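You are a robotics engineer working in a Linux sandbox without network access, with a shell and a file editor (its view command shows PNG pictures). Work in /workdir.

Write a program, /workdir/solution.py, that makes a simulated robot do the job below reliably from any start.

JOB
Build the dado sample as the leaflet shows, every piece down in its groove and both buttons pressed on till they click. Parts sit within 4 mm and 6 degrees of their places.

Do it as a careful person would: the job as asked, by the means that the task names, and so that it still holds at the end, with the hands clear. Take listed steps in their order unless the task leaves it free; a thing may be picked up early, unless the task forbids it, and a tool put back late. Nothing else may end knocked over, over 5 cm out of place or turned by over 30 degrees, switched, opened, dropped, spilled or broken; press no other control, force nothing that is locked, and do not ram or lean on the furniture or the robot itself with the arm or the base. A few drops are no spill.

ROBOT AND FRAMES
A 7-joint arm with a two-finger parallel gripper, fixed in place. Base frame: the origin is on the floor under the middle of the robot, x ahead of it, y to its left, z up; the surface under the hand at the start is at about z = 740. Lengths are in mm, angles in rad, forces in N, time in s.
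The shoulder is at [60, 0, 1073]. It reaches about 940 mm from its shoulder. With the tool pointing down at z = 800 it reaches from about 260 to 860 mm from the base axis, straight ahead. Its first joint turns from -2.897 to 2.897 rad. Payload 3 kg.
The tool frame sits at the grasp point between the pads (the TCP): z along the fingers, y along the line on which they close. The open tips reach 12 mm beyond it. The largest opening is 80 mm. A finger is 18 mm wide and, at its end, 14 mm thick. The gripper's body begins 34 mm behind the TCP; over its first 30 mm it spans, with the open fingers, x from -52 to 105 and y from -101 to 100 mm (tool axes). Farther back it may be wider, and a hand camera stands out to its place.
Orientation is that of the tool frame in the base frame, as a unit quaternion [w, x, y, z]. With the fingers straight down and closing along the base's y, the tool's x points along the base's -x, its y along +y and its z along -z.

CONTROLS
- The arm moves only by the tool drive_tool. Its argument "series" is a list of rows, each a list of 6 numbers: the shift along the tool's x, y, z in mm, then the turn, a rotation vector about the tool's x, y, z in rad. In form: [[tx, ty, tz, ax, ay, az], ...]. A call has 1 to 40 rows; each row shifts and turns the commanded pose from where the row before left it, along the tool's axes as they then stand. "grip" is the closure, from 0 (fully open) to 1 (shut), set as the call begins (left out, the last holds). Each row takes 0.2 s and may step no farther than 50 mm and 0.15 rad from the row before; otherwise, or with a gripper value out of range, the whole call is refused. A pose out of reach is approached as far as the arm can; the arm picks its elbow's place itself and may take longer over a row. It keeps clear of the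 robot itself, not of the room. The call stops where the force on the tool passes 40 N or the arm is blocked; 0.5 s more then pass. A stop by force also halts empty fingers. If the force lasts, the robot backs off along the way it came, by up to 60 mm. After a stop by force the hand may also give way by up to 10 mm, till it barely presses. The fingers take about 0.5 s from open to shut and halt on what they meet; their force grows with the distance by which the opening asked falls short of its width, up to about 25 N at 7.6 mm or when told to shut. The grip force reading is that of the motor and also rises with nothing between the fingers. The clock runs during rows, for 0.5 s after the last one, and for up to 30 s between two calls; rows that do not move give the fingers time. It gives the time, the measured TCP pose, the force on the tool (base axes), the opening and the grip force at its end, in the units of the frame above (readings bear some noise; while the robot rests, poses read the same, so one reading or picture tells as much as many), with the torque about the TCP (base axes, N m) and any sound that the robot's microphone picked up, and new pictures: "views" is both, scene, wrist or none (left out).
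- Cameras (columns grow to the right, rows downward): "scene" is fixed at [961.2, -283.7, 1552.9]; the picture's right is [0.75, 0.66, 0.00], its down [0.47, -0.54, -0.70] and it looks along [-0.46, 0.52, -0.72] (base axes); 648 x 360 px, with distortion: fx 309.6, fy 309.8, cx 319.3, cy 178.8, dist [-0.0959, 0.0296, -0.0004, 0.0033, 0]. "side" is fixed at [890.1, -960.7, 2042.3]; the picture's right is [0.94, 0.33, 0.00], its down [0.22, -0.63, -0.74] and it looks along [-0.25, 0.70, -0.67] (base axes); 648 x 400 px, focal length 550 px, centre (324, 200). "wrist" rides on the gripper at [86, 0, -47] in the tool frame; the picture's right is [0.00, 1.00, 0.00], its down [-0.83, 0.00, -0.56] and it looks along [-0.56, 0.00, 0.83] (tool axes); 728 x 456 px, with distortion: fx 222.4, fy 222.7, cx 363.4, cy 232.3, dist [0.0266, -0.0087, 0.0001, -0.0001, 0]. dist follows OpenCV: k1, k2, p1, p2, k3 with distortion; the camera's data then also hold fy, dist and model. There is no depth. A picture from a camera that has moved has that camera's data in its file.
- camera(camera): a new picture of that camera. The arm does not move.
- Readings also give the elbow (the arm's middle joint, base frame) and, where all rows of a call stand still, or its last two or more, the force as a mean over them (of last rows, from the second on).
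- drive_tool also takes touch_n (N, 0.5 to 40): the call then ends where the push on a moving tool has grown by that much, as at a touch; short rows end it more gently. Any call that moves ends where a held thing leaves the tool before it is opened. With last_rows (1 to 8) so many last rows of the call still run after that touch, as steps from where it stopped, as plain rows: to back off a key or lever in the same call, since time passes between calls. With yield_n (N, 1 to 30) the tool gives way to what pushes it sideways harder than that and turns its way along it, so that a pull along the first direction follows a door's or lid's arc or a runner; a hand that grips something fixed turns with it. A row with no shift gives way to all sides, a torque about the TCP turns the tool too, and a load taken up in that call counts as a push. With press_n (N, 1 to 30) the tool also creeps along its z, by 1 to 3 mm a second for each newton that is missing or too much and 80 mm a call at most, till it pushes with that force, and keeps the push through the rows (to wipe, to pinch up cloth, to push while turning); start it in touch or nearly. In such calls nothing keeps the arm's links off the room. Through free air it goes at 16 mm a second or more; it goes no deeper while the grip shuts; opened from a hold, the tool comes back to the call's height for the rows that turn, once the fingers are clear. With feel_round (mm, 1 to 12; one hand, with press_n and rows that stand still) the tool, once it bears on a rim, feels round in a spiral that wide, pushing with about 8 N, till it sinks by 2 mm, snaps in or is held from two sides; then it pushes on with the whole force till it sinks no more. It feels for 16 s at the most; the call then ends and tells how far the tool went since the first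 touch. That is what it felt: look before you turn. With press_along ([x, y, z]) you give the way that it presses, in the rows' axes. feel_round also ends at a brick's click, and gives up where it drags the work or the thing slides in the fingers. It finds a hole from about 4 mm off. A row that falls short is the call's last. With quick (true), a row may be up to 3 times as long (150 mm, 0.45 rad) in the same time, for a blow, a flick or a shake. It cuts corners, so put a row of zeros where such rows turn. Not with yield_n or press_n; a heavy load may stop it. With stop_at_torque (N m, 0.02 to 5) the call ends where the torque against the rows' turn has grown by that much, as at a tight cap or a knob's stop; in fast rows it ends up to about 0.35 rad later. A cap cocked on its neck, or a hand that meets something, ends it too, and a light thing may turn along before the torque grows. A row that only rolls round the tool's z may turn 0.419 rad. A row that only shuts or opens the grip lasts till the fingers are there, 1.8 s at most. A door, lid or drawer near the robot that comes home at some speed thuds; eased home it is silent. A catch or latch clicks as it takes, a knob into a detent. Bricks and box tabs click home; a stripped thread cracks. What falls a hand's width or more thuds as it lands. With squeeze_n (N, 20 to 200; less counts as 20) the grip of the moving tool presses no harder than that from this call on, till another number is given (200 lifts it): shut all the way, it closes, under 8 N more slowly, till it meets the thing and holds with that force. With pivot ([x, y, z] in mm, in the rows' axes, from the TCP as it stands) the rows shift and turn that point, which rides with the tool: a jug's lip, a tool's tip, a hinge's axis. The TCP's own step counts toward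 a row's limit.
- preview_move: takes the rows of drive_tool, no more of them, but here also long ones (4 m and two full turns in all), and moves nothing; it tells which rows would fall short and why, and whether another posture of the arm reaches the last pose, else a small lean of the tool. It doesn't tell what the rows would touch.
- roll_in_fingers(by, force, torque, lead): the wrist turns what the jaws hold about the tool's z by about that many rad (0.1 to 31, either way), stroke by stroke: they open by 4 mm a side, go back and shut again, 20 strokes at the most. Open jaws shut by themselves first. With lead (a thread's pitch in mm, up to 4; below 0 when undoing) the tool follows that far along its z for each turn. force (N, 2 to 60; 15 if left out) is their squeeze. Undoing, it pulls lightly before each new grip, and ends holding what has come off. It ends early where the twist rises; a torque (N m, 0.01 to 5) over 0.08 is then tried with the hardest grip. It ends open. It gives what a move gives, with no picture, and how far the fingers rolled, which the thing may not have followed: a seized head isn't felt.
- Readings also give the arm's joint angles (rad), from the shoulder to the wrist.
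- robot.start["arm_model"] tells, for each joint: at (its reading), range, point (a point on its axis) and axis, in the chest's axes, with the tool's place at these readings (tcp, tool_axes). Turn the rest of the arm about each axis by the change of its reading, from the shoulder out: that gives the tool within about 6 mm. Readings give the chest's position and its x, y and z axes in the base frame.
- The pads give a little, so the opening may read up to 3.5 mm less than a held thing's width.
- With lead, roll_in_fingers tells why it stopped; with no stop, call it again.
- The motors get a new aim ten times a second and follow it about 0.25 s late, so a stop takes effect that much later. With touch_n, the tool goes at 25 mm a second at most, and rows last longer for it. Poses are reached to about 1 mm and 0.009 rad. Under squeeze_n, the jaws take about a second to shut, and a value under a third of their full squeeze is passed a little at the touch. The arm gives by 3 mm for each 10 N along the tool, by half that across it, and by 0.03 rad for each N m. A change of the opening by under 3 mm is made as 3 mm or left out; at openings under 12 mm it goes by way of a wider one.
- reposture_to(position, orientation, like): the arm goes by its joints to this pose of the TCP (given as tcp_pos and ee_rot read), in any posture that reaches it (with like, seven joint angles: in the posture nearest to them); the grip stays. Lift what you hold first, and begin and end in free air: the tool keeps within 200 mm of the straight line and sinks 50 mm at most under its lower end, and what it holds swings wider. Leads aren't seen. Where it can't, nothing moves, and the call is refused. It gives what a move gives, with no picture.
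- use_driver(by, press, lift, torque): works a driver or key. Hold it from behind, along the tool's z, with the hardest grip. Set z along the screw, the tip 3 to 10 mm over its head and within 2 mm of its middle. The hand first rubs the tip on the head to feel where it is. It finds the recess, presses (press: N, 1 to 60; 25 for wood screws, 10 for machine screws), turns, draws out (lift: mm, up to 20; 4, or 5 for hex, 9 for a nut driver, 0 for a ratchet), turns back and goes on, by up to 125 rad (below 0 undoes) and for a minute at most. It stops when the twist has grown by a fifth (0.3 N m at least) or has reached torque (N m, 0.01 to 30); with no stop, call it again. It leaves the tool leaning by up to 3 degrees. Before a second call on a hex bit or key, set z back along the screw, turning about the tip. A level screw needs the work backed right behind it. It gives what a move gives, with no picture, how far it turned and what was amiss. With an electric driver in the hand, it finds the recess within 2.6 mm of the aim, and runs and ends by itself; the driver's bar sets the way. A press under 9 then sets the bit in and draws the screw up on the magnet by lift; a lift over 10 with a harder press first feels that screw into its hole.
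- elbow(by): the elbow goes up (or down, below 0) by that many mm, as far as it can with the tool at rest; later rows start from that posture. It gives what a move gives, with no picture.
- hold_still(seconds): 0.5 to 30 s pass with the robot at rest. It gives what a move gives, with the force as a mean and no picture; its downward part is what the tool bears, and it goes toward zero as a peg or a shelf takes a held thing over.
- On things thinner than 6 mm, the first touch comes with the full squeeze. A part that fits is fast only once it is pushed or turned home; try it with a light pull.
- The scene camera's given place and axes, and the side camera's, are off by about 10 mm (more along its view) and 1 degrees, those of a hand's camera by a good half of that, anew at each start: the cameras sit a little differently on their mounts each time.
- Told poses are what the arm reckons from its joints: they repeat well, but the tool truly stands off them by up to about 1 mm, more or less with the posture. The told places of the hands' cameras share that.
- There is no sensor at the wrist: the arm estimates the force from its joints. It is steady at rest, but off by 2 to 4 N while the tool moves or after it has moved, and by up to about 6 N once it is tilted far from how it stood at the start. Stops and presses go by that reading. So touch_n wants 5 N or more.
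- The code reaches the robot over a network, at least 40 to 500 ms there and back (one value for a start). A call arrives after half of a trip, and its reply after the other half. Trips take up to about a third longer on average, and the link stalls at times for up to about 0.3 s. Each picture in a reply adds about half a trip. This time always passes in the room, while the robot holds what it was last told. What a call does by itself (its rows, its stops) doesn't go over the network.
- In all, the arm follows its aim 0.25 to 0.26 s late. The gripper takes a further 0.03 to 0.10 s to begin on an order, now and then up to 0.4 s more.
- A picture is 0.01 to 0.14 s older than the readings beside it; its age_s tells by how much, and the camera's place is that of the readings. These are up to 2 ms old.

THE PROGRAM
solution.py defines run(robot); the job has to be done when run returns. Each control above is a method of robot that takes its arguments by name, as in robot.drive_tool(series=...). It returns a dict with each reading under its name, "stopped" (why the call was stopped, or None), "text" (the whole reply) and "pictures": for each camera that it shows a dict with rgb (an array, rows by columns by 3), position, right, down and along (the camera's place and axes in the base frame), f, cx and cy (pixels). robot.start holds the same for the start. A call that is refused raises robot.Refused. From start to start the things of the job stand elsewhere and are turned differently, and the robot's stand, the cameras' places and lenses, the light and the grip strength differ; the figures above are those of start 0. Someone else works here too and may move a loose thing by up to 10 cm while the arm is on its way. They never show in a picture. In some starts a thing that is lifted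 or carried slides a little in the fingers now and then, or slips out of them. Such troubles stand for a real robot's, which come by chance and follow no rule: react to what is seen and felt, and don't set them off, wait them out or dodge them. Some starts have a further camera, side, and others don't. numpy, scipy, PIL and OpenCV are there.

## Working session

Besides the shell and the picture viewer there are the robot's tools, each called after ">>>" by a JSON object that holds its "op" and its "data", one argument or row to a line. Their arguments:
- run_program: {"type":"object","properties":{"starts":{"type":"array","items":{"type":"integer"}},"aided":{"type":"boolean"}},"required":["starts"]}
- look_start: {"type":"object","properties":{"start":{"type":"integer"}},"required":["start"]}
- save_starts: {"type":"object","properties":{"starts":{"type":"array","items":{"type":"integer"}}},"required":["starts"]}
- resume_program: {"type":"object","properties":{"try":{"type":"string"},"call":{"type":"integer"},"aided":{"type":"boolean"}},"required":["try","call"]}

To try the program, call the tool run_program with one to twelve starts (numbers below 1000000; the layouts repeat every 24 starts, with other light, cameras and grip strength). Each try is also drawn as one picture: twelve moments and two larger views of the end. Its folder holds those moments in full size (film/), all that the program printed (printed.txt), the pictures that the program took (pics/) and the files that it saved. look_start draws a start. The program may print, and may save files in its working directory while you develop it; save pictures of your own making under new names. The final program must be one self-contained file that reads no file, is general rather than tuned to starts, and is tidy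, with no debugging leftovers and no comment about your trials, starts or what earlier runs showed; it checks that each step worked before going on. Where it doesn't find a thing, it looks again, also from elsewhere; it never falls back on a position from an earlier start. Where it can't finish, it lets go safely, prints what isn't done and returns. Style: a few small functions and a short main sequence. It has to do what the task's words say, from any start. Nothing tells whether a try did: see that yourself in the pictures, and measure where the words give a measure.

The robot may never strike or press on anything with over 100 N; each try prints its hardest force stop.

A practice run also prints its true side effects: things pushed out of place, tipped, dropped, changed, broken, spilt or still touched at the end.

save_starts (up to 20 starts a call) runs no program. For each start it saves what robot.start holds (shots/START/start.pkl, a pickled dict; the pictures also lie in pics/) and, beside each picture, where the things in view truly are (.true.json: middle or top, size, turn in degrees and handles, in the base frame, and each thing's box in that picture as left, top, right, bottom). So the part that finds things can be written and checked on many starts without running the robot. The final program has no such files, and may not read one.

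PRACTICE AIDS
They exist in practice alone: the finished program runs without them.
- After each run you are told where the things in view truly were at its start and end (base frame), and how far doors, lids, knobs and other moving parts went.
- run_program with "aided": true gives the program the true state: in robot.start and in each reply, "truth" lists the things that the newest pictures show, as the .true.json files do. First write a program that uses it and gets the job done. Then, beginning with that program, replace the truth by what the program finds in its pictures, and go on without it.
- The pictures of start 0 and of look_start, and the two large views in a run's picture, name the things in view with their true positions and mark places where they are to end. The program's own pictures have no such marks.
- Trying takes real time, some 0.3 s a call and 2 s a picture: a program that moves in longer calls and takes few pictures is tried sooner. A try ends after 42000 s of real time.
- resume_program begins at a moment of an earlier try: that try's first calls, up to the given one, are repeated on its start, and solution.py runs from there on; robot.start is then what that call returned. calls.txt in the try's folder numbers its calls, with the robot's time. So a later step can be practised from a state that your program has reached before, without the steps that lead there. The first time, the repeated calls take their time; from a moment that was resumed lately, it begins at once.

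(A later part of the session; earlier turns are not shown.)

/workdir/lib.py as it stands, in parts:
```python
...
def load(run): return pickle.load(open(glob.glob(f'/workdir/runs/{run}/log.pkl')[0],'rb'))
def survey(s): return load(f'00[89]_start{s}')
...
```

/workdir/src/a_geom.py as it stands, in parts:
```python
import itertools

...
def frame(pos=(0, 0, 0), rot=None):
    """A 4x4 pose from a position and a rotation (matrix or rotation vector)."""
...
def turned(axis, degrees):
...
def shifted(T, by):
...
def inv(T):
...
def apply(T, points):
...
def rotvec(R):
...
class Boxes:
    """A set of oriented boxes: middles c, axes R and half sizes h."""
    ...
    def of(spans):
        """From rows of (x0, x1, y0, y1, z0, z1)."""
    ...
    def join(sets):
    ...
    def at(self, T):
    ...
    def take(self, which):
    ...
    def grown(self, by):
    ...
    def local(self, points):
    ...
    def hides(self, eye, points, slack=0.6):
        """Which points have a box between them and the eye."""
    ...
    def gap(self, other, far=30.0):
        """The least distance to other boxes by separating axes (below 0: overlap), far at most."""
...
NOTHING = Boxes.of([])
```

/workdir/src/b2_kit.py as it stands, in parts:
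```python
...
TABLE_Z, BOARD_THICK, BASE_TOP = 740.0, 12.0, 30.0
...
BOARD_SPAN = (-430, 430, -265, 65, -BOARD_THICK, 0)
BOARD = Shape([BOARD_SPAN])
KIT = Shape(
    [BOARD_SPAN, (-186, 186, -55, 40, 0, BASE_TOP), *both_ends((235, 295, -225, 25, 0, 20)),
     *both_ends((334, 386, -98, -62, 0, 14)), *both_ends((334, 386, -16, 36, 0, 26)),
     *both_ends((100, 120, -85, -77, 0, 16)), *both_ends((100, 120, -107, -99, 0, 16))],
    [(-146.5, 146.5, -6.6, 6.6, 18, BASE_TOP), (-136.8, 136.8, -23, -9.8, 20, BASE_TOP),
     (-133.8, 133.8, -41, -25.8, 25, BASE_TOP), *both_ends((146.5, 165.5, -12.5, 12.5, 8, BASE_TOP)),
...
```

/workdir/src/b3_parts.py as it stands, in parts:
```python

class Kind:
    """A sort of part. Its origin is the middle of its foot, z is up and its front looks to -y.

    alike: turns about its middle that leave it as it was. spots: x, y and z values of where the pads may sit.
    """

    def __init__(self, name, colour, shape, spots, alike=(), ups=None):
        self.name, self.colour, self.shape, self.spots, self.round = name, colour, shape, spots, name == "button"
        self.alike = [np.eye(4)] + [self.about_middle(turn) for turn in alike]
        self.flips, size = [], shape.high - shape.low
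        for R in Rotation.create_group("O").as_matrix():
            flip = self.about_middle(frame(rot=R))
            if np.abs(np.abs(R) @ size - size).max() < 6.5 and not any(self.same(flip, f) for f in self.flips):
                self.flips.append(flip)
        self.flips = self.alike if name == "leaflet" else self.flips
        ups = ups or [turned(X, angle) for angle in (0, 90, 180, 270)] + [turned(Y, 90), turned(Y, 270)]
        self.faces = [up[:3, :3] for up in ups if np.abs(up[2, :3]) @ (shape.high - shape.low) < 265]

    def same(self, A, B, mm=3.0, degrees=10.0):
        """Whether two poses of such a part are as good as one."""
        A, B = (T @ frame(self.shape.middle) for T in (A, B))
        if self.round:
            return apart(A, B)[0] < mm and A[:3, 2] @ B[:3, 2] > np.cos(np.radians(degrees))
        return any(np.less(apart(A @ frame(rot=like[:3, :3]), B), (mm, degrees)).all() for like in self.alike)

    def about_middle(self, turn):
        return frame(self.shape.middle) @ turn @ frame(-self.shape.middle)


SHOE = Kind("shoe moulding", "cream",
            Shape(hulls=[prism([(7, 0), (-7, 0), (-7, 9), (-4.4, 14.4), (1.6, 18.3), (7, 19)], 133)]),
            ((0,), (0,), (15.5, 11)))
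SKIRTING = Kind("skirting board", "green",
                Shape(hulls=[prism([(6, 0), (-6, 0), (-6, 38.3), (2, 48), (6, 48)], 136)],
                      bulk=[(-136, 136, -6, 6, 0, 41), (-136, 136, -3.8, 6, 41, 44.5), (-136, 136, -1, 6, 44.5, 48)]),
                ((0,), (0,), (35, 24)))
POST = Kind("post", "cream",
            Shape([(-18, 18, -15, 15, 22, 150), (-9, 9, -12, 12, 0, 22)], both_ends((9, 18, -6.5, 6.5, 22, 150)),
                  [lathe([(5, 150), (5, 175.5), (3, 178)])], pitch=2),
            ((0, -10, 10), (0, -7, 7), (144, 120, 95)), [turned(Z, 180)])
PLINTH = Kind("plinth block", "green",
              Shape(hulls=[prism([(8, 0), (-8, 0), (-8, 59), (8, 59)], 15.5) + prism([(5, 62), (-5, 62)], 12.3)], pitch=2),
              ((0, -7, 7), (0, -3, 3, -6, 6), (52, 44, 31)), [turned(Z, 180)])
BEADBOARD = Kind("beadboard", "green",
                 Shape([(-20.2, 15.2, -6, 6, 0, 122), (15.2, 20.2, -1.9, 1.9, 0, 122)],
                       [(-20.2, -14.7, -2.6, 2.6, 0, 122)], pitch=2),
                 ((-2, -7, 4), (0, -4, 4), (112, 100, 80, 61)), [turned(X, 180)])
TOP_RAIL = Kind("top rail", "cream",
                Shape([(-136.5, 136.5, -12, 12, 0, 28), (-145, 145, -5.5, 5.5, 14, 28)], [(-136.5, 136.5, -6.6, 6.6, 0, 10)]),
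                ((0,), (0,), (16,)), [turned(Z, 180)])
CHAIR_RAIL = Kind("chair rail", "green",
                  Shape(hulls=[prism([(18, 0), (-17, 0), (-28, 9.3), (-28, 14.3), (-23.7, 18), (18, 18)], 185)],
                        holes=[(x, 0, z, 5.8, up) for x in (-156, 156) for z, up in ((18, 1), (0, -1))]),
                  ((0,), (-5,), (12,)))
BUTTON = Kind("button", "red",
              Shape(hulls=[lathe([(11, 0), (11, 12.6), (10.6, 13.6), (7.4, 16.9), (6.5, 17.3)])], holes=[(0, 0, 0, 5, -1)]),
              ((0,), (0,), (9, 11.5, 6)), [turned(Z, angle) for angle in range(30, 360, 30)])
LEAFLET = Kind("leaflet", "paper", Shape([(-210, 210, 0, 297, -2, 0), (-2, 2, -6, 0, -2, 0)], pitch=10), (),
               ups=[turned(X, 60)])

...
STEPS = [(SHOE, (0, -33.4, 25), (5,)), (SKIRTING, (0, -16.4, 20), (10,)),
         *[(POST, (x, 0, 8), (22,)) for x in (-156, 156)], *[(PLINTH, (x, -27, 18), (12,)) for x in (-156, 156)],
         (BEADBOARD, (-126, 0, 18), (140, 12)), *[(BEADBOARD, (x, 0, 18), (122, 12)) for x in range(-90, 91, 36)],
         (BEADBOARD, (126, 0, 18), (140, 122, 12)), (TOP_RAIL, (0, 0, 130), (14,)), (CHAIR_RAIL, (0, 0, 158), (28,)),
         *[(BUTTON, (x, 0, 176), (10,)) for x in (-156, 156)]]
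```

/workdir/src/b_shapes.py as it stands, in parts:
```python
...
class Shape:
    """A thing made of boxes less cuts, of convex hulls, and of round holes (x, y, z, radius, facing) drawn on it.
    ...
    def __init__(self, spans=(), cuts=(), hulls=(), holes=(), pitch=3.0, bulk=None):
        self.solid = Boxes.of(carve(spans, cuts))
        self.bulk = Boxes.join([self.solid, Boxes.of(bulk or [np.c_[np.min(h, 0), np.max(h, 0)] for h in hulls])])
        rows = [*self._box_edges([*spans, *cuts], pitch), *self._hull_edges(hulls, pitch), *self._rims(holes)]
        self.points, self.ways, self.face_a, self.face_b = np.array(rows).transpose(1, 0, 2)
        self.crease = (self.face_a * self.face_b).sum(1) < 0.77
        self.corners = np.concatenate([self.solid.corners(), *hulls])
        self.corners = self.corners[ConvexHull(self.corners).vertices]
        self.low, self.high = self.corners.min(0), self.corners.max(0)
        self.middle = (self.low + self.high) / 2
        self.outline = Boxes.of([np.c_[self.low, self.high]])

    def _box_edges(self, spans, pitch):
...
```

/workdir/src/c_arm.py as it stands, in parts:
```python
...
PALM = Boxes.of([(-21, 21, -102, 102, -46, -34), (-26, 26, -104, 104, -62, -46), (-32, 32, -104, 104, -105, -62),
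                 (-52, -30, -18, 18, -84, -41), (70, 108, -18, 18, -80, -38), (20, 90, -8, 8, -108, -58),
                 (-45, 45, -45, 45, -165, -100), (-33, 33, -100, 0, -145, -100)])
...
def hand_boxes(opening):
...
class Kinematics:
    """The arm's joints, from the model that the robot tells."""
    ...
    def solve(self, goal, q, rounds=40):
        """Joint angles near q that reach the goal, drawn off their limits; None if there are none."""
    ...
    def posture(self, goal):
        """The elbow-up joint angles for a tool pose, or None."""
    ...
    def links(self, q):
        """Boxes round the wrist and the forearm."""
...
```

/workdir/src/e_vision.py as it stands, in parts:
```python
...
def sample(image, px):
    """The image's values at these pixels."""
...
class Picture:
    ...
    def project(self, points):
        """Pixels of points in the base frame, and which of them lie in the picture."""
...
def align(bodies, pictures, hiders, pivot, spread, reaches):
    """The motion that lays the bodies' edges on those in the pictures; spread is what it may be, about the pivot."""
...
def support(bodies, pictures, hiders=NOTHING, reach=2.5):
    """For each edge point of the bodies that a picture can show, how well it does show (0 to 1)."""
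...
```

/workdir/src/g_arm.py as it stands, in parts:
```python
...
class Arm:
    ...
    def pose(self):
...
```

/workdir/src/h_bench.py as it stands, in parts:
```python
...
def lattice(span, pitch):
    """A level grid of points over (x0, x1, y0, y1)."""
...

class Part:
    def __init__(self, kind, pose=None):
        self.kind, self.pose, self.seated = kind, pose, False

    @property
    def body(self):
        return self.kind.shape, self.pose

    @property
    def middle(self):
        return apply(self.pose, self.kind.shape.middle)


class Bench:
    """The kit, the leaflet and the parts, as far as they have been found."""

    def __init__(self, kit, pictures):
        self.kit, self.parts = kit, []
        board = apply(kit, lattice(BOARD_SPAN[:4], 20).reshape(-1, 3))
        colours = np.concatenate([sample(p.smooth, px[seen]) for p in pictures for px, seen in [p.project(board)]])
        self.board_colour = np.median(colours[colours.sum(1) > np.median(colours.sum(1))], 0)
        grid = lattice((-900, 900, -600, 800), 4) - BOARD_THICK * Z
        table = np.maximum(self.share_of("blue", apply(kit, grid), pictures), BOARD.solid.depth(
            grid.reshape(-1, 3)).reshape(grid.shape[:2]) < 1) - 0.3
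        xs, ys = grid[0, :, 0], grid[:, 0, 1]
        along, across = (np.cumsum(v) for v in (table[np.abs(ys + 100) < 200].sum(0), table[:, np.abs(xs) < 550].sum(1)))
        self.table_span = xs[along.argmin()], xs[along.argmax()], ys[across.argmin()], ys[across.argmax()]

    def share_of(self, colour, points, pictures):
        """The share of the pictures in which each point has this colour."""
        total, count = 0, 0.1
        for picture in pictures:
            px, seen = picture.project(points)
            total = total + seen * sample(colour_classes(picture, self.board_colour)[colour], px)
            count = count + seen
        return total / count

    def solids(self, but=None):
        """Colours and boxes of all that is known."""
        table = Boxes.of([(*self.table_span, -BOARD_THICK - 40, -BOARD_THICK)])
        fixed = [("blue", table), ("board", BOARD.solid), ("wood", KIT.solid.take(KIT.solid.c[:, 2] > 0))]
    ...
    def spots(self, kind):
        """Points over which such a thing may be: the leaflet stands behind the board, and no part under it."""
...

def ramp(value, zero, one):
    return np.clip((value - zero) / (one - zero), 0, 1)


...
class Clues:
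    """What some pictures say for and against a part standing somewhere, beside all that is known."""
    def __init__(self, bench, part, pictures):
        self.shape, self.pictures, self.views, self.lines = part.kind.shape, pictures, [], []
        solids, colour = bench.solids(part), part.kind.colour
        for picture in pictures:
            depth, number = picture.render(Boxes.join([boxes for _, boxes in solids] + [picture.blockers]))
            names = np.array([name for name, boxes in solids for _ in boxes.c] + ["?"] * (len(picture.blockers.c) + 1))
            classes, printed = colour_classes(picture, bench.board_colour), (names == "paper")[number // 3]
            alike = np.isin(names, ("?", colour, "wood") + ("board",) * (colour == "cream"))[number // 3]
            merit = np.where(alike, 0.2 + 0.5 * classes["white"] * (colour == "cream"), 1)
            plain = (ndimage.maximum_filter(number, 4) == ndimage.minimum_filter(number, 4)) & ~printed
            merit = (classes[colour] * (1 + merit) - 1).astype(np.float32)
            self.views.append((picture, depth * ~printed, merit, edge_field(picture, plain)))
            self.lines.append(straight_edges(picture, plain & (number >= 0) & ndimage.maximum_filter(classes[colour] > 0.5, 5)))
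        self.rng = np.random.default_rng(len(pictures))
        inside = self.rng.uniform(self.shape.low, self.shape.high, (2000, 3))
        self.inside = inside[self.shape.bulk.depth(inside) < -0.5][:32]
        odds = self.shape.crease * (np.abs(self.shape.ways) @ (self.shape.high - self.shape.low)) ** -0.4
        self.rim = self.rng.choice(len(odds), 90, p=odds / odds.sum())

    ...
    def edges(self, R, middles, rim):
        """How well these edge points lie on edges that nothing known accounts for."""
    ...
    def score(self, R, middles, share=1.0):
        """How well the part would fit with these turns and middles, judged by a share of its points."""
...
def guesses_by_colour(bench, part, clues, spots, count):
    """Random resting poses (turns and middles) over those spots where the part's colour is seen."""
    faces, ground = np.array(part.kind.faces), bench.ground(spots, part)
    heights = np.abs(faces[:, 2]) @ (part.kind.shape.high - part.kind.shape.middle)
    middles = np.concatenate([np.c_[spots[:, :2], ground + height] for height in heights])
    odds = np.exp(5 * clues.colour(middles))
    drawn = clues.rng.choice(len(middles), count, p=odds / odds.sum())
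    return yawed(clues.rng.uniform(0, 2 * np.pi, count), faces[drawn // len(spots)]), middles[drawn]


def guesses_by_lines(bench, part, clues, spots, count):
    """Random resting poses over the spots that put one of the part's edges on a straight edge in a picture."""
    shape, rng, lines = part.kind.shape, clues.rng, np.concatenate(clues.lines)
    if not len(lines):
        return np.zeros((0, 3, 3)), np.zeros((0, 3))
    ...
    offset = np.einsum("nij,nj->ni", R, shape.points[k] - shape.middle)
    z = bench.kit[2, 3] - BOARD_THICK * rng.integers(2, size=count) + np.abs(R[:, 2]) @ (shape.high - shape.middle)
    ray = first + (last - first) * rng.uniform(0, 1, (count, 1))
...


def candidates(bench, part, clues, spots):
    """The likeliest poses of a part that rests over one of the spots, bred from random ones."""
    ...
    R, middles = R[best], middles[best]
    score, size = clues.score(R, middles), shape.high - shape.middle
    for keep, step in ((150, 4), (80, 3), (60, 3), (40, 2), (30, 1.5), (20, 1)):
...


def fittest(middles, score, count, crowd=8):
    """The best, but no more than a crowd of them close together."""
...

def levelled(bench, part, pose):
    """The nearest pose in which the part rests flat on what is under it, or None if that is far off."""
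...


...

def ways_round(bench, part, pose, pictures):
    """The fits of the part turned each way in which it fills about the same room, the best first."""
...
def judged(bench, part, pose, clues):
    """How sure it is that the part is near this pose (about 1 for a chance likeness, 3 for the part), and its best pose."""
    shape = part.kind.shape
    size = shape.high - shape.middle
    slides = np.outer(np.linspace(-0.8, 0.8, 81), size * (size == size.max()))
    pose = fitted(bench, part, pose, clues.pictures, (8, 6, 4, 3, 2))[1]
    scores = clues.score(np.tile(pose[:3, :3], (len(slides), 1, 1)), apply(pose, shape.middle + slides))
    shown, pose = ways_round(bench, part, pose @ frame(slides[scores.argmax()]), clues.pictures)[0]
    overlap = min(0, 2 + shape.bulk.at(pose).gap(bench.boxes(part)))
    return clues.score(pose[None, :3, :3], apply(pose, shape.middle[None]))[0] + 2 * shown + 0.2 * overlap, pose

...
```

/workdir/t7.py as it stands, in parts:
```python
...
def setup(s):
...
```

View /workdir/v/z.png

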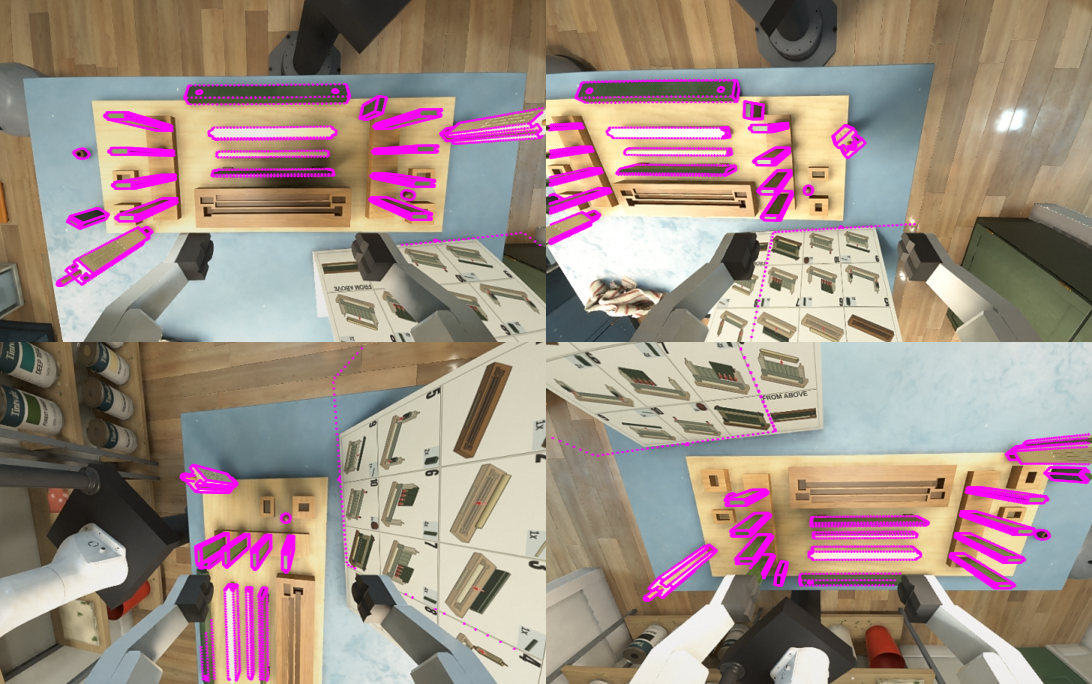

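```bash
cd /workdir; export OMP_NUM_THREADS=1; python - <<'E'
from t7 import *
for s in range(24):
    P,K,b=setup(s);T=[T for n,T in pickle.load(open(f'cache/parts{s}.pkl','rb')) if n=='leaflet'][0]
    if s==13: T=T@frame((110,0,0))
    out=[]
    for pts in (apply(T,lattice((-200,200,10,290),10).reshape(-1,3)),apply(K,lattice((-80,200,90,300),10).reshape(-1,3)-12*Z)):
        c=[]
        for p in P:
            px,seen=p.project(pts);seen&=~p.blockers.hides(p.pose[:3,3],pts);c.append(sample(p.smooth,px[seen]))
        r,g,bl=np.log((np.concatenate(c)+8)/(b.board_colour+8)).T;cool,light=bl-r,(r+g+bl)/3;green=g-r-cool/3
        out.append(' '.join('%.2f..%.2f'%tuple(np.percentile(v,[25,85])) for v in (cool,green,light,cool-np.maximum(light,0))))
    print(s,' | '.join(out))
E
```

```text
0 0.23..0.31 0.00..0.03 -0.18..0.21 0.10..0.24 | 0.61..0.63 0.08..0.09 -0.02..0.07 0.55..0.63
1 0.20..0.30 -0.01..0.02 -0.27..0.13 0.16..0.25 | 0.58..0.60 0.05..0.06 -0.02..0.06 0.54..0.59
2 0.21..0.28 0.02..0.04 -0.23..0.20 0.08..0.24 | 0.59..0.61 0.08..0.09 -0.04..0.04 0.57..0.60
3 0.26..0.32 0.01..0.03 -0.22..0.17 0.15..0.29 | 0.62..0.64 0.08..0.09 -0.01..0.12 0.56..0.63
4 0.19..0.30 -0.00..0.02 -0.21..0.16 0.14..0.23 | 0.49..0.55 0.06..0.09 -0.02..0.09 0.40..0.55
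5 0.19..0.32 -0.00..0.02 -0.18..0.19 0.12..0.21 | 0.55..0.58 0.06..0.07 -0.02..0.07 0.49..0.57
6 0.24..0.30 0.00..0.02 -0.26..0.13 0.15..0.28 | 0.61..0.63 0.07..0.08 -0.05..0.01 0.61..0.63
7 0.25..0.31 0.01..0.02 -0.17..0.20 0.11..0.25 | 0.59..0.61 0.07..0.08 0.05..0.11 0.49..0.56
8 0.26..0.33 0.01..0.03 -0.24..0.18 0.15..0.29 | 0.64..0.66 0.08..0.09 0.02..0.08 0.58..0.65
9 0.27..0.32 0.01..0.03 -0.24..0.19 0.14..0.28 | 0.64..0.66 0.08..0.09 -0.05..0.08 0.57..0.66
10 0.24..0.32 0.01..0.03 -0.31..0.10 0.18..0.30 | 0.59..0.62 0.06..0.07 0.05..0.16 0.48..0.60
11 0.25..0.31 0.01..0.03 -0.29..0.13 0.17..0.29 | 0.61..0.63 0.08..0.09 -0.07..0.02 0.60..0.63
12 0.26..0.32 0.01..0.02 -0.19..0.19 0.13..0.27 | 0.62..0.64 0.07..0.08 -0.05..0.12 0.53..0.64
13 0.22..0.31 -0.00..0.02 -0.29..0.12 0.17..0.27 | 0.52..0.57 0.04..0.06 0.06..0.13 0.41..0.52
14 0.31..0.37 0.02..0.04 -0.26..0.15 0.21..0.35 | 0.63..0.66 0.09..0.09 -0.03..0.08 0.57..0.65
15 0.23..0.31 0.00..0.02 -0.17..0.19 0.11..0.23 | 0.61..0.63 0.07..0.08 -0.02..0.04 0.59..0.63
16 0.23..0.29 0.02..0.05 -0.24..0.20 0.09..0.25 | 0.57..0.61 0.09..0.10 -0.02..0.10 0.49..0.61
17 0.25..0.32 0.01..0.03 -0.26..0.17 0.15..0.29 | 0.56..0.59 0.07..0.08 0.04..0.15 0.42..0.57
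18 0.27..0.34 0.02..0.04 -0.22..0.17 0.16..0.30 | 0.61..0.65 0.07..0.08 0.05..0.23 0.40..0.62
19 0.23..0.31 0.00..0.03 -0.30..0.15 0.15..0.29 | 0.62..0.64 0.07..0.08 -0.05..0.05 0.59..0.63
20 0.29..0.36 0.02..0.04 -0.24..0.17 0.18..0.33 | 0.65..0.67 0.08..0.09 -0.03..0.09 0.57..0.66
21 0.26..0.31 0.01..0.02 -0.22..0.18 0.13..0.28 | 0.63..0.65 0.07..0.08 -0.02..0.06 0.59..0.64
22 0.25..0.30 0.01..0.03 -0.20..0.18 0.12..0.27 | 0.56..0.63 0.07..0.09 -0.04..0.07 0.50..0.62
23 0.26..0.32 0.01..0.03 -0.27..0.13 0.18..0.30 | 0.62..0.64 0.08..0.09 -0.02..0.07 0.58..0.63
```

```bash
cd /workdir; export OMP_NUM_THREADS=1; python - <<'E'
from t7 import *
s=13
P,K,b=setup(s);T=[T for n,T in pickle.load(open(f'cache/parts{s}.pkl','rb')) if n=='leaflet'][0]
p=Part(LEAFLET);c=Clues(b,p,P);print(b.table_span)
def rep(T): 
    mid=apply(T,LEAFLET.shape.middle);j=judged(b,p,T,c);print(apply(inv(K),mid).round(),'%.0f'%np.degrees(rotvec(inv(K)@T@turned(X,-60))[2]),c.score(T[None,:3,:3],mid[None]),c.edges(T[None,:3,:3],mid[None],c.rim),'%.2f'%j[0],apply(inv(K),apply(j[1],LEAFLET.shape.middle)).round())
rep(T);rep(T@frame((110,0,0)))
for _ in range(3):
  for T in candidates(b,p,c,b.spots(LEAFLET)): rep(T)
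print(LEAFLET.shape.points[c.rim][:,2].round(),len(c.inside))
E
```

```text
(np.float64(-612.0), np.float64(608.0), np.float64(-328.0), np.float64(132.0))
[-429.  162.  124.] 7 [0.38] [0.16] 1.73 [-321.  177.  120.]
[-320.  176.  121.] 7 [0.37] [0.16] 1.73 [-321.  177.  120.]
[-417.  125.  117.] -27 [0.45] [0.08] -2.87 [-415.  123.  119.]
[-384.  114.  126.] -26 [0.45] [0.07] -2.98 [-389.  117.  120.]
[-323.  133.  123.] 16 [0.42] [0.13] -0.34 [-325.  134.  122.]
[-350.  117.  115.] -23 [0.41] [0.06] -4.37 [-357.  122.  120.]
[-411.  119.  116.] -27 [0.48] [0.07] -2.93 [-411.  118.  116.]
[-362.  102.  127.] -25 [0.46] [0.07] -4.99 [-360.  101.  129.]
[-324.  132.  123.] 16 [0.42] [0.13] -0.46 [-325.  132.  120.]
[-378.  124.  114.] -32 [0.36] [0.04] -2.61 [-376.  122.  120.]
[-444.  122.  116.] -32 [0.48] [0.09] -1.80 [-443.  121.  117.]
[-386.  120.  109.] -30 [0.43] [0.06] -3.35 [-387.  121.  109.]
[-323.  133.  122.] 16 [0.42] [0.13] -0.41 [-325.  134.  122.]
[-355.  127.  118.] -22 [0.3] [0.04] -2.39 [-354.  127.  120.]
[-1. -2. -1.  0. -2. -1. -2. -2. -2.  0. -2. -2. -2. -2. -2.  0. -2. -2. -1.  0.  0.  0. -2. -2. -1.  0.  0.  0.  0. -1.  0.  0. -2. -2. -1.  0.  0. -2. -2. -2. -2.  0.  0. -2. -2. -2. -2. -1. -2.
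 -2. -2.  0. -2.  0. -2.  0. -2.  0.  0. -2.  0.  0. -1. -2.  0. -1. -1. -2.  0.  0. -2. -1. -2. -1. -1.  0. -2. -2. -2.  0. -1. -2. -1. -2. -2.  0.  0. -2.  0. -2.] 32
```

```bash
cd /workdir; export OMP_NUM_THREADS=1; python - <<'E'
p='/workdir/src/b2_kit.py';s=open(p).read()
s=s.replace("BOARD = Shape([BOARD_SPAN])\n","TABLE_SPAN = (-610, 610, -322, 505, -BOARD_THICK - 40, -BOARD_THICK)\nBOARD = Shape([BOARD_SPAN])\n")
open(p,'w').write(s)

p='/workdir/src/b3_parts.py';s=open(p).read()
a=s.index('class Kind');b=s.index('    def same(')
s=s[:a]+'''class Kind:
    """A sort of part. Its origin is the middle of its foot, z is up and its front looks to -y.

    spots: x, y and z values of where the pads may sit. alike: turns that leave it as it was.
    flips: turns after which it fills about the same room. faces: the ways in which it can rest.
    """

    def __init__(self, name, colour, shape, spots=(), alike=(), lean=None):
        self.name, self.colour, self.shape, self.spots, self.round = name, colour, shape, spots, len(alike) > 1
        self.alike, self.flips = [np.eye(4)] + [self.about_middle(turn) for turn in alike], [np.eye(4)]
        for R in () if lean else Rotation.create_group("O").as_matrix():
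            flip = self.about_middle(frame(rot=R))
            if np.abs(np.abs(R) @ shape.size - shape.size).max() < 6.5 and not any(self.same(flip, f) for f in self.flips):
                self.flips.append(flip)
        ups = [turned(X, lean)] if lean else [turned(X, a) for a in (0, 90, 180, 270)] + [turned(Y, 90), turned(Y, 270)]
        self.faces = [up[:3, :3] for up in ups if np.abs(up[2, :3]) @ shape.size < 265]

'''+s[b:]
s=s.replace('''pitch=10), (),
               ups=[turned(X, 60)])''','''pitch=10), lean=60)''')
s=s.replace("(144, 120, 95))","(144, 120, 95, 65, 35))").replace("(52, 44, 31))","(52, 56, 44, 31))")
open(p,'w').write(s)

p='/workdir/src/b_shapes.py';s=open(p).read()
s=s.replace('''        self.middle = (self.low + self.high) / 2
        self.outline = Boxes.of([np.c_[self.low, self.high]])
''','''        self.middle, self.size = (self.low + self.high) / 2, self.high - self.low
''')
open(p,'w').write(s)

p='/workdir/src/h_bench.py';s=open(p).read()
a=s.index('class Part');b=s.index('def ramp')
s=s[:a]+'''class Part:
    def __init__(self, kind, pose=None):
        self.kind, self.pose, self.seated = kind, pose, False

    @property
    def body(self):
        return self.kind.shape, self.pose

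    @property
    def middle(self):
        return apply(self.pose, self.kind.shape.middle)

    @property
    def boxes(self):
        return self.kind.shape.bulk.at(self.pose).grown(6 * (self.kind is LEAFLET))


class Bench:
    """The kit, the leaflet and the parts, as far as they have been found."""

    def __init__(self, kit, pictures):
        self.kit, self.parts = kit, []
        board = apply(kit, lattice(BOARD_SPAN, 20).reshape(-1, 3))
        colours = np.concatenate([sample(p.smooth, px[seen]) for p in pictures for px, seen in [p.project(board)]])
        self.board_colour = np.median(colours[colours.sum(1) > np.median(colours.sum(1))], 0)

    def loose(self, *but):
        return [p for p in self.parts if p.pose is not None and p.kind is not LEAFLET and not p.seated and p not in but]

    def solids(self, *but):
        """Colours and boxes of all that is known."""
        fixed = [("blue", Boxes.of([TABLE_SPAN])), ("board", BOARD.solid), ("wood", KIT.solid.take(KIT.solid.c[:, 2] > 0))]
        return [(colour, boxes.at(self.kit)) for colour, boxes in fixed] + [
            (p.kind.colour, p.boxes) for p in self.parts if p not in but and p.pose is not None]

    def boxes(self, *but):
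        return Boxes.join(boxes for _, boxes in self.solids(*but))

    def spots(self, kind):
        """Points over which such a thing may be: the leaflet stands behind the board, and no part under it."""
        spots = lattice((*TABLE_SPAN[:2], 130, 400) if kind is LEAFLET else (*TABLE_SPAN[:3], 280), 6)
        spots = apply(self.kit, spots.reshape(-1, 3))
        for part in self.parts:
            if part.kind is LEAFLET and kind is not LEAFLET and part.pose is not None:
                x, y, _ = apply(inv(part.pose @ frame(rot=LEAFLET.faces[0].T)), spots).T
                spots = spots[(np.abs(x) > 225) | (y < 0)]
        return spots


def ground(boxes, points):
    """The height of what lies under each point."""
    start, way = boxes.local(points * (1, 1, 0) + 2000 * Z), 1e-9 - boxes.R[:, 2]
    enter, leave = (-start / way - boxes.h / np.abs(way)).max(2), (-start / way + boxes.h / np.abs(way)).min(2)
    return np.where(enter < leave, 2000 - enter, TABLE_Z).max(1)


'''+s[b:]
s=s.replace('''    faces, ground = np.array(part.kind.faces), bench.ground(spots, part)
    heights = np.abs(faces[:, 2]) @ (part.kind.shape.high - part.kind.shape.middle)
    middles = np.concatenate([np.c_[spots[:, :2], ground + height] for height in heights])
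''','''    faces, under = np.array(part.kind.faces), ground(bench.boxes(part), spots)
    middles = np.concatenate([np.c_[spots[:, :2], under + height] for height in np.abs(faces[:, 2]) @ part.kind.shape.size / 2])
''')
s=s.replace("(np.abs(self.shape.ways) @ (self.shape.high - self.shape.low))","(np.abs(self.shape.ways) @ self.shape.size)")
s=s.replace("np.abs(R[:, 2]) @ (shape.high - shape.middle)","np.abs(R[:, 2]) @ shape.size / 2")
s=s.replace("clues.score(R, middles), shape.high - shape.middle","clues.score(R, middles), shape.size / 2")
s=s.replace('''    size = shape.high - shape.middle
    slides = np.outer(np.linspace(-0.8, 0.8, 81), size * (size == size.max()))
''','''    slides = np.outer(np.linspace(-0.4, 0.4, 81), shape.size * (shape.size == shape.size.max()))
''')
a=s.index('def levelled');b=s.index('def ways_round')
s=s[:a]+'''def levelled(shape, faces, pose, boxes):
    """The nearest pose in which the shape rests flat on the boxes, or None if that is far off."""
    up = max((face[2] for face in faces), key=lambda up: up @ pose[2, :3])
    lean, middle = np.cross(pose[:3, :3] @ up, Z), apply(pose, shape.middle)
    lean *= np.arcsin(np.linalg.norm(lean)) / (np.linalg.norm(lean) + 1e-9)
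    flat = frame(middle, lean) @ frame(rot=pose[:3, :3]) @ frame(-shape.middle)
    drop = apply(flat, shape.corners)[:, 2].min() - ground(boxes, middle[None])[0]
    return shifted(flat, -drop * Z) if np.linalg.norm(lean) * shape.size.min() < 9 and abs(drop) < 7 else None


def shown(shape, pose, pictures, hiders):
    """How well the shape's edges show in the pictures: about 0.2 by chance and 0.6 where it is."""
    weights = support([(shape, pose)], pictures, hiders)
    return weights.sum() / (len(weights) + 30)


def fitted(bench, part, pose, pictures, reaches):
    """How well the part shows once laid on the pictures' edges, and its pose then: flat, if that does about as well."""
    shape, hiders = part.kind.shape, bench.boxes(part)

    def laid(pose, spread):
        pose = align([(shape, pose)], pictures, hiders, frame(apply(pose, shape.middle)), spread, reaches) @ pose
        return shown(shape, pose, pictures, hiders), pose
    merit, free = laid(pose, (5, 5, 5, 0.1, 0.1, 0.1))
    uneven = np.ptp(ground(hiders, apply(free, shape.corners))) > 1
    flats = [levelled(shape, part.kind.faces, T, hiders) for T in (pose, free)]
    fits = [laid(flat, (5, 5, 0.2, 2e-4, 2e-4, 0.1)) for flat in flats if flat is not None]
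    return max([((0.9 if uneven else 0.75) * merit, free), *fits], key=lambda fit: fit[0])


'''+s[b:]
s=s.replace("    shown, pose = ways_round(","    merit, pose = ways_round(").replace("+ 2 * shown + 0.2","+ 2 * merit + 0.2")
open(p,'w').write(s)
E
cat > src/i_plan.py <<'E'


# ---------------------------------------------------------------- how to get a part to a place

PAD_AHEAD = 3.0
FINGER_GAPS = (10.0, 6.0, 4.0, 2.5)
ROBOT_FOOT = Boxes.of([(-150, 200, -150, 150, 0, 1250)])
Hold = namedtuple("Hold", "tool width cost")  # the tool's pose in the part's frame and the width between the pads
Move = namedtuple("Move", "like hold place last blockers room")


@functools.cache
def holds_of(kind):
    shape, found = kind.shape, []
    for axis in np.flatnonzero(shape.size < 60):
        spots = [(shape.middle[k],) if k == axis else values for k, values in enumerate(kind.spots)]
        for ranked, side, angle in itertools.product(itertools.product(*map(enumerate, spots)), (1, -1), range(0, 360, 15)):
            (ranks, spot), y, z = zip(*ranked), side * np.eye(3)[axis], np.eye(3)[axis - 1]
            tool = frame(spot, np.c_[np.cross(y, z), y, z]) @ turned(Y, angle) @ frame(-PAD_AHEAD * Z)
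            if PALM.at(tool).gap(shape.bulk) > 2.5:
                found.append(Hold(tool, shape.size[axis], 0.1 * sum(ranks)))
    return found


def room_for(tool, width, obstacles):
    """The widest opening that leaves the fingers as much room outside as inside, and the hand's clearance then."""
    gaps = [hand_boxes(width + 2 * gap).at(tool).gap(obstacles, 12) for gap in FINGER_GAPS]
    best = np.argmax(np.minimum(gaps, FINGER_GAPS) + 0.01 * np.array(gaps))
    return width + 2 * FINGER_GAPS[best], gaps[best]


def steady_faces(kind):
    """The ways in which such a part can be left standing."""
    for face in kind.faces:
        corners = (kind.shape.corners - kind.shape.middle) @ face.T
        foot = corners[corners[:, 2] < corners[:, 2].min() + 0.1]
        if np.ptp(foot[:, :2], axis=0).min() > 10:
            yield face, -corners[:, 2].min()


def rests_for(bench, part, keep_clear):
    """Poses in which the part can be put down for a while: on flat ground, with as much room round it as there is."""
    shape, pitch, rests = part.kind.shape, 8, []
    grid = apply(bench.kit, lattice((-560, 560, -300, 120), pitch))
    height = ground(Boxes.join([bench.boxes(part), keep_clear]), grid.reshape(-1, 3)).reshape(grid.shape[:2])
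    merit = np.minimum(pitch * ndimage.distance_transform_edt(height < bench.kit[2, 3] + 1), 110)
    merit -= 0.3 * np.maximum(np.abs(np.linalg.norm(grid[..., :2], axis=2) - 540) - 100, 0)
    for (face, lift), yaw in itertools.product(steady_faces(part.kind), range(0, 360, 30)):
        R = turned(Z, yaw)[:3, :3] @ face
        footprint = (np.abs(lattice((-200, 201, -200, 201), pitch) @ R) < shape.size / 2 + 12).all(2).astype(np.uint8)
        flat = cv2.morphologyEx(height, cv2.MORPH_GRADIENT, footprint) < 1
        score = np.where(flat & (height < bench.kit[2, 3] + 1), merit, -np.inf).ravel()
        spots = np.dstack([grid[..., :2], height]).reshape(-1, 3)
        spots = [spots[k] for k in fittest(spots / 5, score, 3, 1) if np.isfinite(score[k])]
        spots += [apply(p.pose, (x, -2, 18)) for p in bench.parts for x in (-70, 70)
                  if p.kind is CHAIR_RAIL and p.seated and part.kind is BUTTON]
        rests += [frame(spot + lift * Z, bench.kit[:3, :3] @ R) @ frame(-shape.middle) for spot in spots]
    return rests


def cheapest_way(cost, first, last):
    """The cheapest chain (place, hold), (next place, same hold), ... of up to four moves from a first place to a last."""
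    reach, trail = [np.where(first, 0, np.inf)], []
    for _ in range(4):
        picked = reach[-1][:, None] + cost
        placed = picked.min(0) + cost + 3
        trail.append((picked.argmin(0), placed.argmin(1)))
        reach.append(placed.min(1))
    totals = np.where(last, reach[1:], np.inf)
    moves, place = np.unravel_index(totals.argmin(), totals.shape)
    way = []
    for origin, hold in trail[moves::-1] if np.isfinite(totals.min()) else ():
        way = [(origin[hold[place]], hold[place]), (place, hold[place])] + way
        place = origin[hold[place]]
    return way


class Planner:
    """Finds how to bring a part to one of some goals, by way of rests and with loose parts moved aside if need be."""

    def __init__(self, joints, bench, part, movable):
        self.joints, self.bench, self.part, self.holds = joints, bench, part, holds_of(part.kind)
        self.movable = {other: other.boxes.grown(2) for other in movable}
        self.fixed = Boxes.join([bench.boxes(part, *movable), ROBOT_FOOT])

    def leanings(self, place):
        """For each hold, how far the hand leans and the part's weight twists it; infinite where it is under the table."""
        tools = place @ np.array([hold.tool for hold in self.holds])
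        lowest = (tools[:, 2, :3] @ hand_boxes(30).corners().T).min(1) + tools[:, 2, 3]
        lean, tilt = np.arccos(np.clip(-tools[:, 2, 2], -1, 1)), np.abs(tools[:, 2, 1])
        lever = np.linalg.norm((tools[:, :3, 3] - apply(place, self.part.kind.shape.middle))[:, :2], axis=1)
        return np.where((lowest > TABLE_Z + 0.5) & (lean < 1.6) & (tilt < 0.65),
                        lean + 2 * tilt + lever / 40 + [hold.cost for hold in self.holds], np.inf)

    def effort(self, place, hold):
        """How awkward this hold is there (infinite: can't be done), the loose parts in its way, and the room it takes."""
        tool = place @ hold.tool
        if room_for(tool, hold.width, self.fixed)[1] < 1.2:
            return np.inf, [], NOTHING
        low = self.joints.posture(tool)
        high = None if low is None else self.joints.solve(shifted(tool, 100 * Z), low)
        margin = 0 if high is None else min(map(self.joints.margin, (low, high)))
        if margin < 0.08 or self.joints.links(low).gap(self.fixed) < 10:
            return np.inf, [], NOTHING
        room = Boxes.join([hand_boxes(hold.width + 2 * FINGER_GAPS[-1]).at(tool).grown(1), self.joints.links(low).grown(8)])
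        blockers = [other for other, boxes in self.movable.items() if room.gap(boxes) < 0]
        staying = Boxes.join([self.fixed, *(boxes for other, boxes in self.movable.items() if other not in blockers)])
        return 2 / room_for(tool, hold.width, staying)[1] + 3 * max(0, 0.4 - margin) + 6 * len(blockers), blockers, room

    def first_move(self, goals, rests):
        """The first move of the best way; None if there is no way."""
        alike, known = self.part.kind.alike, {}
        places = [self.part.pose @ like for like in alike] + goals + rests
        cost, index = np.array([self.leanings(place) for place in places]), np.arange(len(places)) - len(alike)
        while len(known) < 4000:
            way = cheapest_way(cost, index < 0, (index >= 0) & (index < len(goals)))
            if all(stop in known for stop in way):
                break
            for place, hold in set(way) - set(known):
                known[place, hold] = self.effort(places[place], self.holds[hold])
                cost[place, hold] += known[place, hold][0]
        else:
            way = []
        if way:
            (start, hold), (end, _), efforts = *way[:2], [known[stop] for stop in way]
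            return Move(alike[start], self.holds[hold], places[end], len(way) == 2,
                        [other for _, blockers, _ in efforts for other in blockers], Boxes.join(room for *_, room in efforts))
E
sed -i 's/^import itertools$/import functools\nimport itertools\nfrom collections import namedtuple/' src/a_geom.py
cat > t8.py <<'E'
from lib import *
from t7 import setup
KINDS={k.name:k for k in (LEAFLET,CHAIR_RAIL,SKIRTING,TOP_RAIL,SHOE,POST,PLINTH,BUTTON,BEADBOARD)}
def world(s):
    P,K,b=setup(s)
    for n,T in pickle.load(open(f'cache/parts{s}.pkl','rb')):
        if n=='plinth block' and T[2,2]<-.9: T=T@PLINTH.flips[1]
        if n=='button' and abs(T[2,2])>.7 or n=='button' and s in (13,17):
            mid=apply(T,BUTTON.shape.middle);T=frame(mid,X*np.pi*(T[2,2]<.5))@frame(-BUTTON.shape.middle);T=shifted(T,Z*(ground(b.boxes(),mid[None])[0]+8.65-mid[2]))
        elif n=='button': continue
        b.parts.append(Part(KINDS[n],T))
    return P,K,b
def bring(J,b,p,goals,clear,pinned,out):
    for _ in range(8):
        pl=Planner(J,b,p,b.loose(p,*pinned));m=pl.first_move(goals,rests_for(b,p,clear))
        if m is None: out.append('NONE %s %s'%(p.kind.name,apply(inv(b.kit),p.middle).round()));return False
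        if m.blockers:
            q=m.blockers[0];keep=Boxes.join([clear,m.room.grown(15)])
            gs=[T for T in rests_for(b,q,keep) if T[2,:3]@q.pose[2,:3]>.8]
            out.append('(park');r=bring(J,b,q,gs,keep,pinned+[p],out);out.append(')')
            if not r: return False
            continue
        a=p.pose@m.like@m.hold.tool;c=m.place@m.hold.tool;o=b.boxes(p)
        la,lc=(np.degrees(np.arccos(-T[2,2]))*np.sign(T[2,0]+1e-3) for T in (a,c));ga,gc=(room_for(T,m.hold.width,o)[1] for T in (a,c))
        if abs(la)>20 or abs(lc)>20 or not m.last or pinned or min(ga,gc)<2: out.append('%s %.0f/%.0f g%.0f/%.0f'%(p.kind.name[:3],la,lc,ga,gc)+('' if m.last and not pinned else '@%d,%d,%d'%tuple(apply(inv(b.kit),apply(m.place,p.kind.shape.middle)))))
        p.pose=m.place
        if m.last: return True
if __name__=='__main__':
  for s in map(int,sys.argv[1:]):
    P,K,b=world(s); J=Kinematics(survey(s)[0]);out=[];t0=time.time()
    for kind,g,_ in STEPS:
        goal=K@frame(g)
        if kind is BUTTON: goal=shifted(goal,4*Z)
        c=[p for p in b.loose() if p.kind is kind]
        if not c: continue
        p=min(c,key=lambda p:np.linalg.norm(p.middle-goal[:3,3]))
        bring(J,b,p,[goal@l for l in kind.alike],NOTHING,[],out)
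        p.pose,p.seated=goal,True
    print('==',s,' | '.join(out),round(time.time()-t0),flush=True)
E
timeout 500 python t8.py 0
```

```text
== 0 (park | ski 0/0 g6/12@367,-299,13 | ) | sho 0/0 g4/1 | NONE plinth block [-338. -186.   31.] | (park | (park | bea 0/-0 g10/12@-544,20,49 | ) | bea 0/-0 g12/12@-480,-203,49 | ) | pli 0/0 g12/12@367,-299,20 | pli -45/-45 g12/4 | (park | bea 0/0 g10/12@367,-299,50 | ) | (park | bea 0/-0 g10/12@-560,-107,49 | ) | (park | bea 0/-0 g10/12@-560,-299,49 | ) | (park | bea -0/-0 g10/12@-560,-195,49 | ) | (park | bea 0/-0 g10/12@-400,-299,49 | ) | (park | bea 0/-0 g10/12@-384,-187,60 | ) | (park | bea 0/-0 g10/12@-472,-99,49 | ) 113
```

```bash
cd /workdir; export OMP_NUM_THREADS=1; cat > t15.py <<'E'
from t8 import *
s=0
P,K,b=world(s); J=Kinematics(survey(s)[0])
for p in b.parts: print(p.kind.name,apply(inv(K),p.pose[:3,3]).round(1),(rotvec(inv(K)@p.pose)*57.3).round(1))
for i,(kind,g,_) in enumerate(STEPS[:8]):
    goal=K@frame(g);c=[p for p in b.loose() if p.kind is kind];p=min(c,key=lambda p:np.linalg.norm(p.middle-goal[:3,3]))
    t0=time.time();rests=rests_for(b,p,NOTHING);t1=time.time()
    pl=Planner(J,b,p,b.loose(p));m=pl.first_move([goal@l for l in kind.alike],rests)
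    print(kind.name,len(rests),'%.1f %.1f'%(t1-t0,time.time()-t1),m and (m.hold.tool[:3,3],m.hold.tool[:3,2],m.last,[(q.kind.name,apply(inv(K),q.middle).round()) for q in m.blockers]))
    p.pose,p.seated=goal,True
E
python t15.py
```

```text
beadboard [-265. -200.    0.] [0. 0. 0.]
beadboard [-265. -140.    0.] [0. 0. 0.]
beadboard [-265.  -80.   -0.] [0. 0. 0.]
beadboard [-265.  -20.    0.] [0. 0. 0.]
beadboard [ 265. -200.    0.] [0. 0. 0.]
beadboard [ 265. -140.    0.] [0. 0. 0.]
beadboard [265. -80.   0.] [0. 0. 0.]
beadboard [265. -20.   0.] [0. 0. 0.]
beadboard [-265. -200.    0.] [0. 0. 0.]
beadboard [-265. -140.    0.] [0. 0. 0.]
beadboard [-265.  -80.   -0.] [0. 0. 0.]
beadboard [-265.  -20.    0.] [0. 0. 0.]
beadboard [ 265. -200.    0.] [0. 0. 0.]
beadboard [ 265. -140.    0.] [0. 0. 0.]
beadboard [265. -80.   0.] [0. 0. 0.]
beadboard [265. -20.   0.] [0. 0. 0.]
leaflet [-261.3  149.4   -5.3] [59.7  6.9 12.1]
skirting board [  0.  -91.9   0. ] [-0.  -0.1  0.1]
chair rail [  -0.3 -238.     0.2] [-0.  -0.1 -0. ]
top rail [  -0.1 -184.     0. ] [ -0.1   0.  180. ]
shoe moulding [  -0.2 -135.9    0.1] [-0.  -0.1 -0. ]
post [219.1  81.2 -10.7] [ -0.1   0.  167. ]
post [-338.    57.3    0.5] [  0.1  -0.1 -85.3]
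plinth block [325.2  50.2   0.2] [ -0.1   0.  177.5]
plinth block [-338.2 -185.9    0. ] [ -0.1   0.  175.3]
button [-183.4 -107.6   -0. ] [-0.1 -0.1 45.1]
button [ 420.3 -188.9   -0. ] [-0.1 -0.1 45.1]
shoe moulding 72 0.3 0.1 (array([-0. ,  0. , 18.5]), array([ 0.,  0., -1.]), True, [('skirting board', array([ -0., -92.,  24.]))])
skirting board 104 0.3 0.1 (array([-0.,  0., 38.]), array([ 0.,  0., -1.]), True, [])
post 180 0.3 0.4 (array([ -0.,   0., 147.]), array([ 0.,  0., -1.]), True, [])
post 180 0.3 0.2 (array([ -0.,   0., 147.]), array([ 0.,  0., -1.]), True, [])
plinth block 180 0.3 12.8 None
plinth block 180 0.4 14.4 (array([ 0.,  0., 55.]), array([ 0., -0., -1.]), False, [('beadboard', array([265., -80.,  61.])), ('beadboard', array([265., -80.,  61.]))])
beadboard 180 0.4 2.8 (array([  4.78,   0.  , 114.9 ]), array([-0.26,  0.  , -0.97]), True, [('beadboard', array([-265.,  -20.,   61.]))])
beadboard 180 0.4 0.7 (array([ -7.,   0., 115.]), array([ 0.,  0., -1.]), True, [])
```

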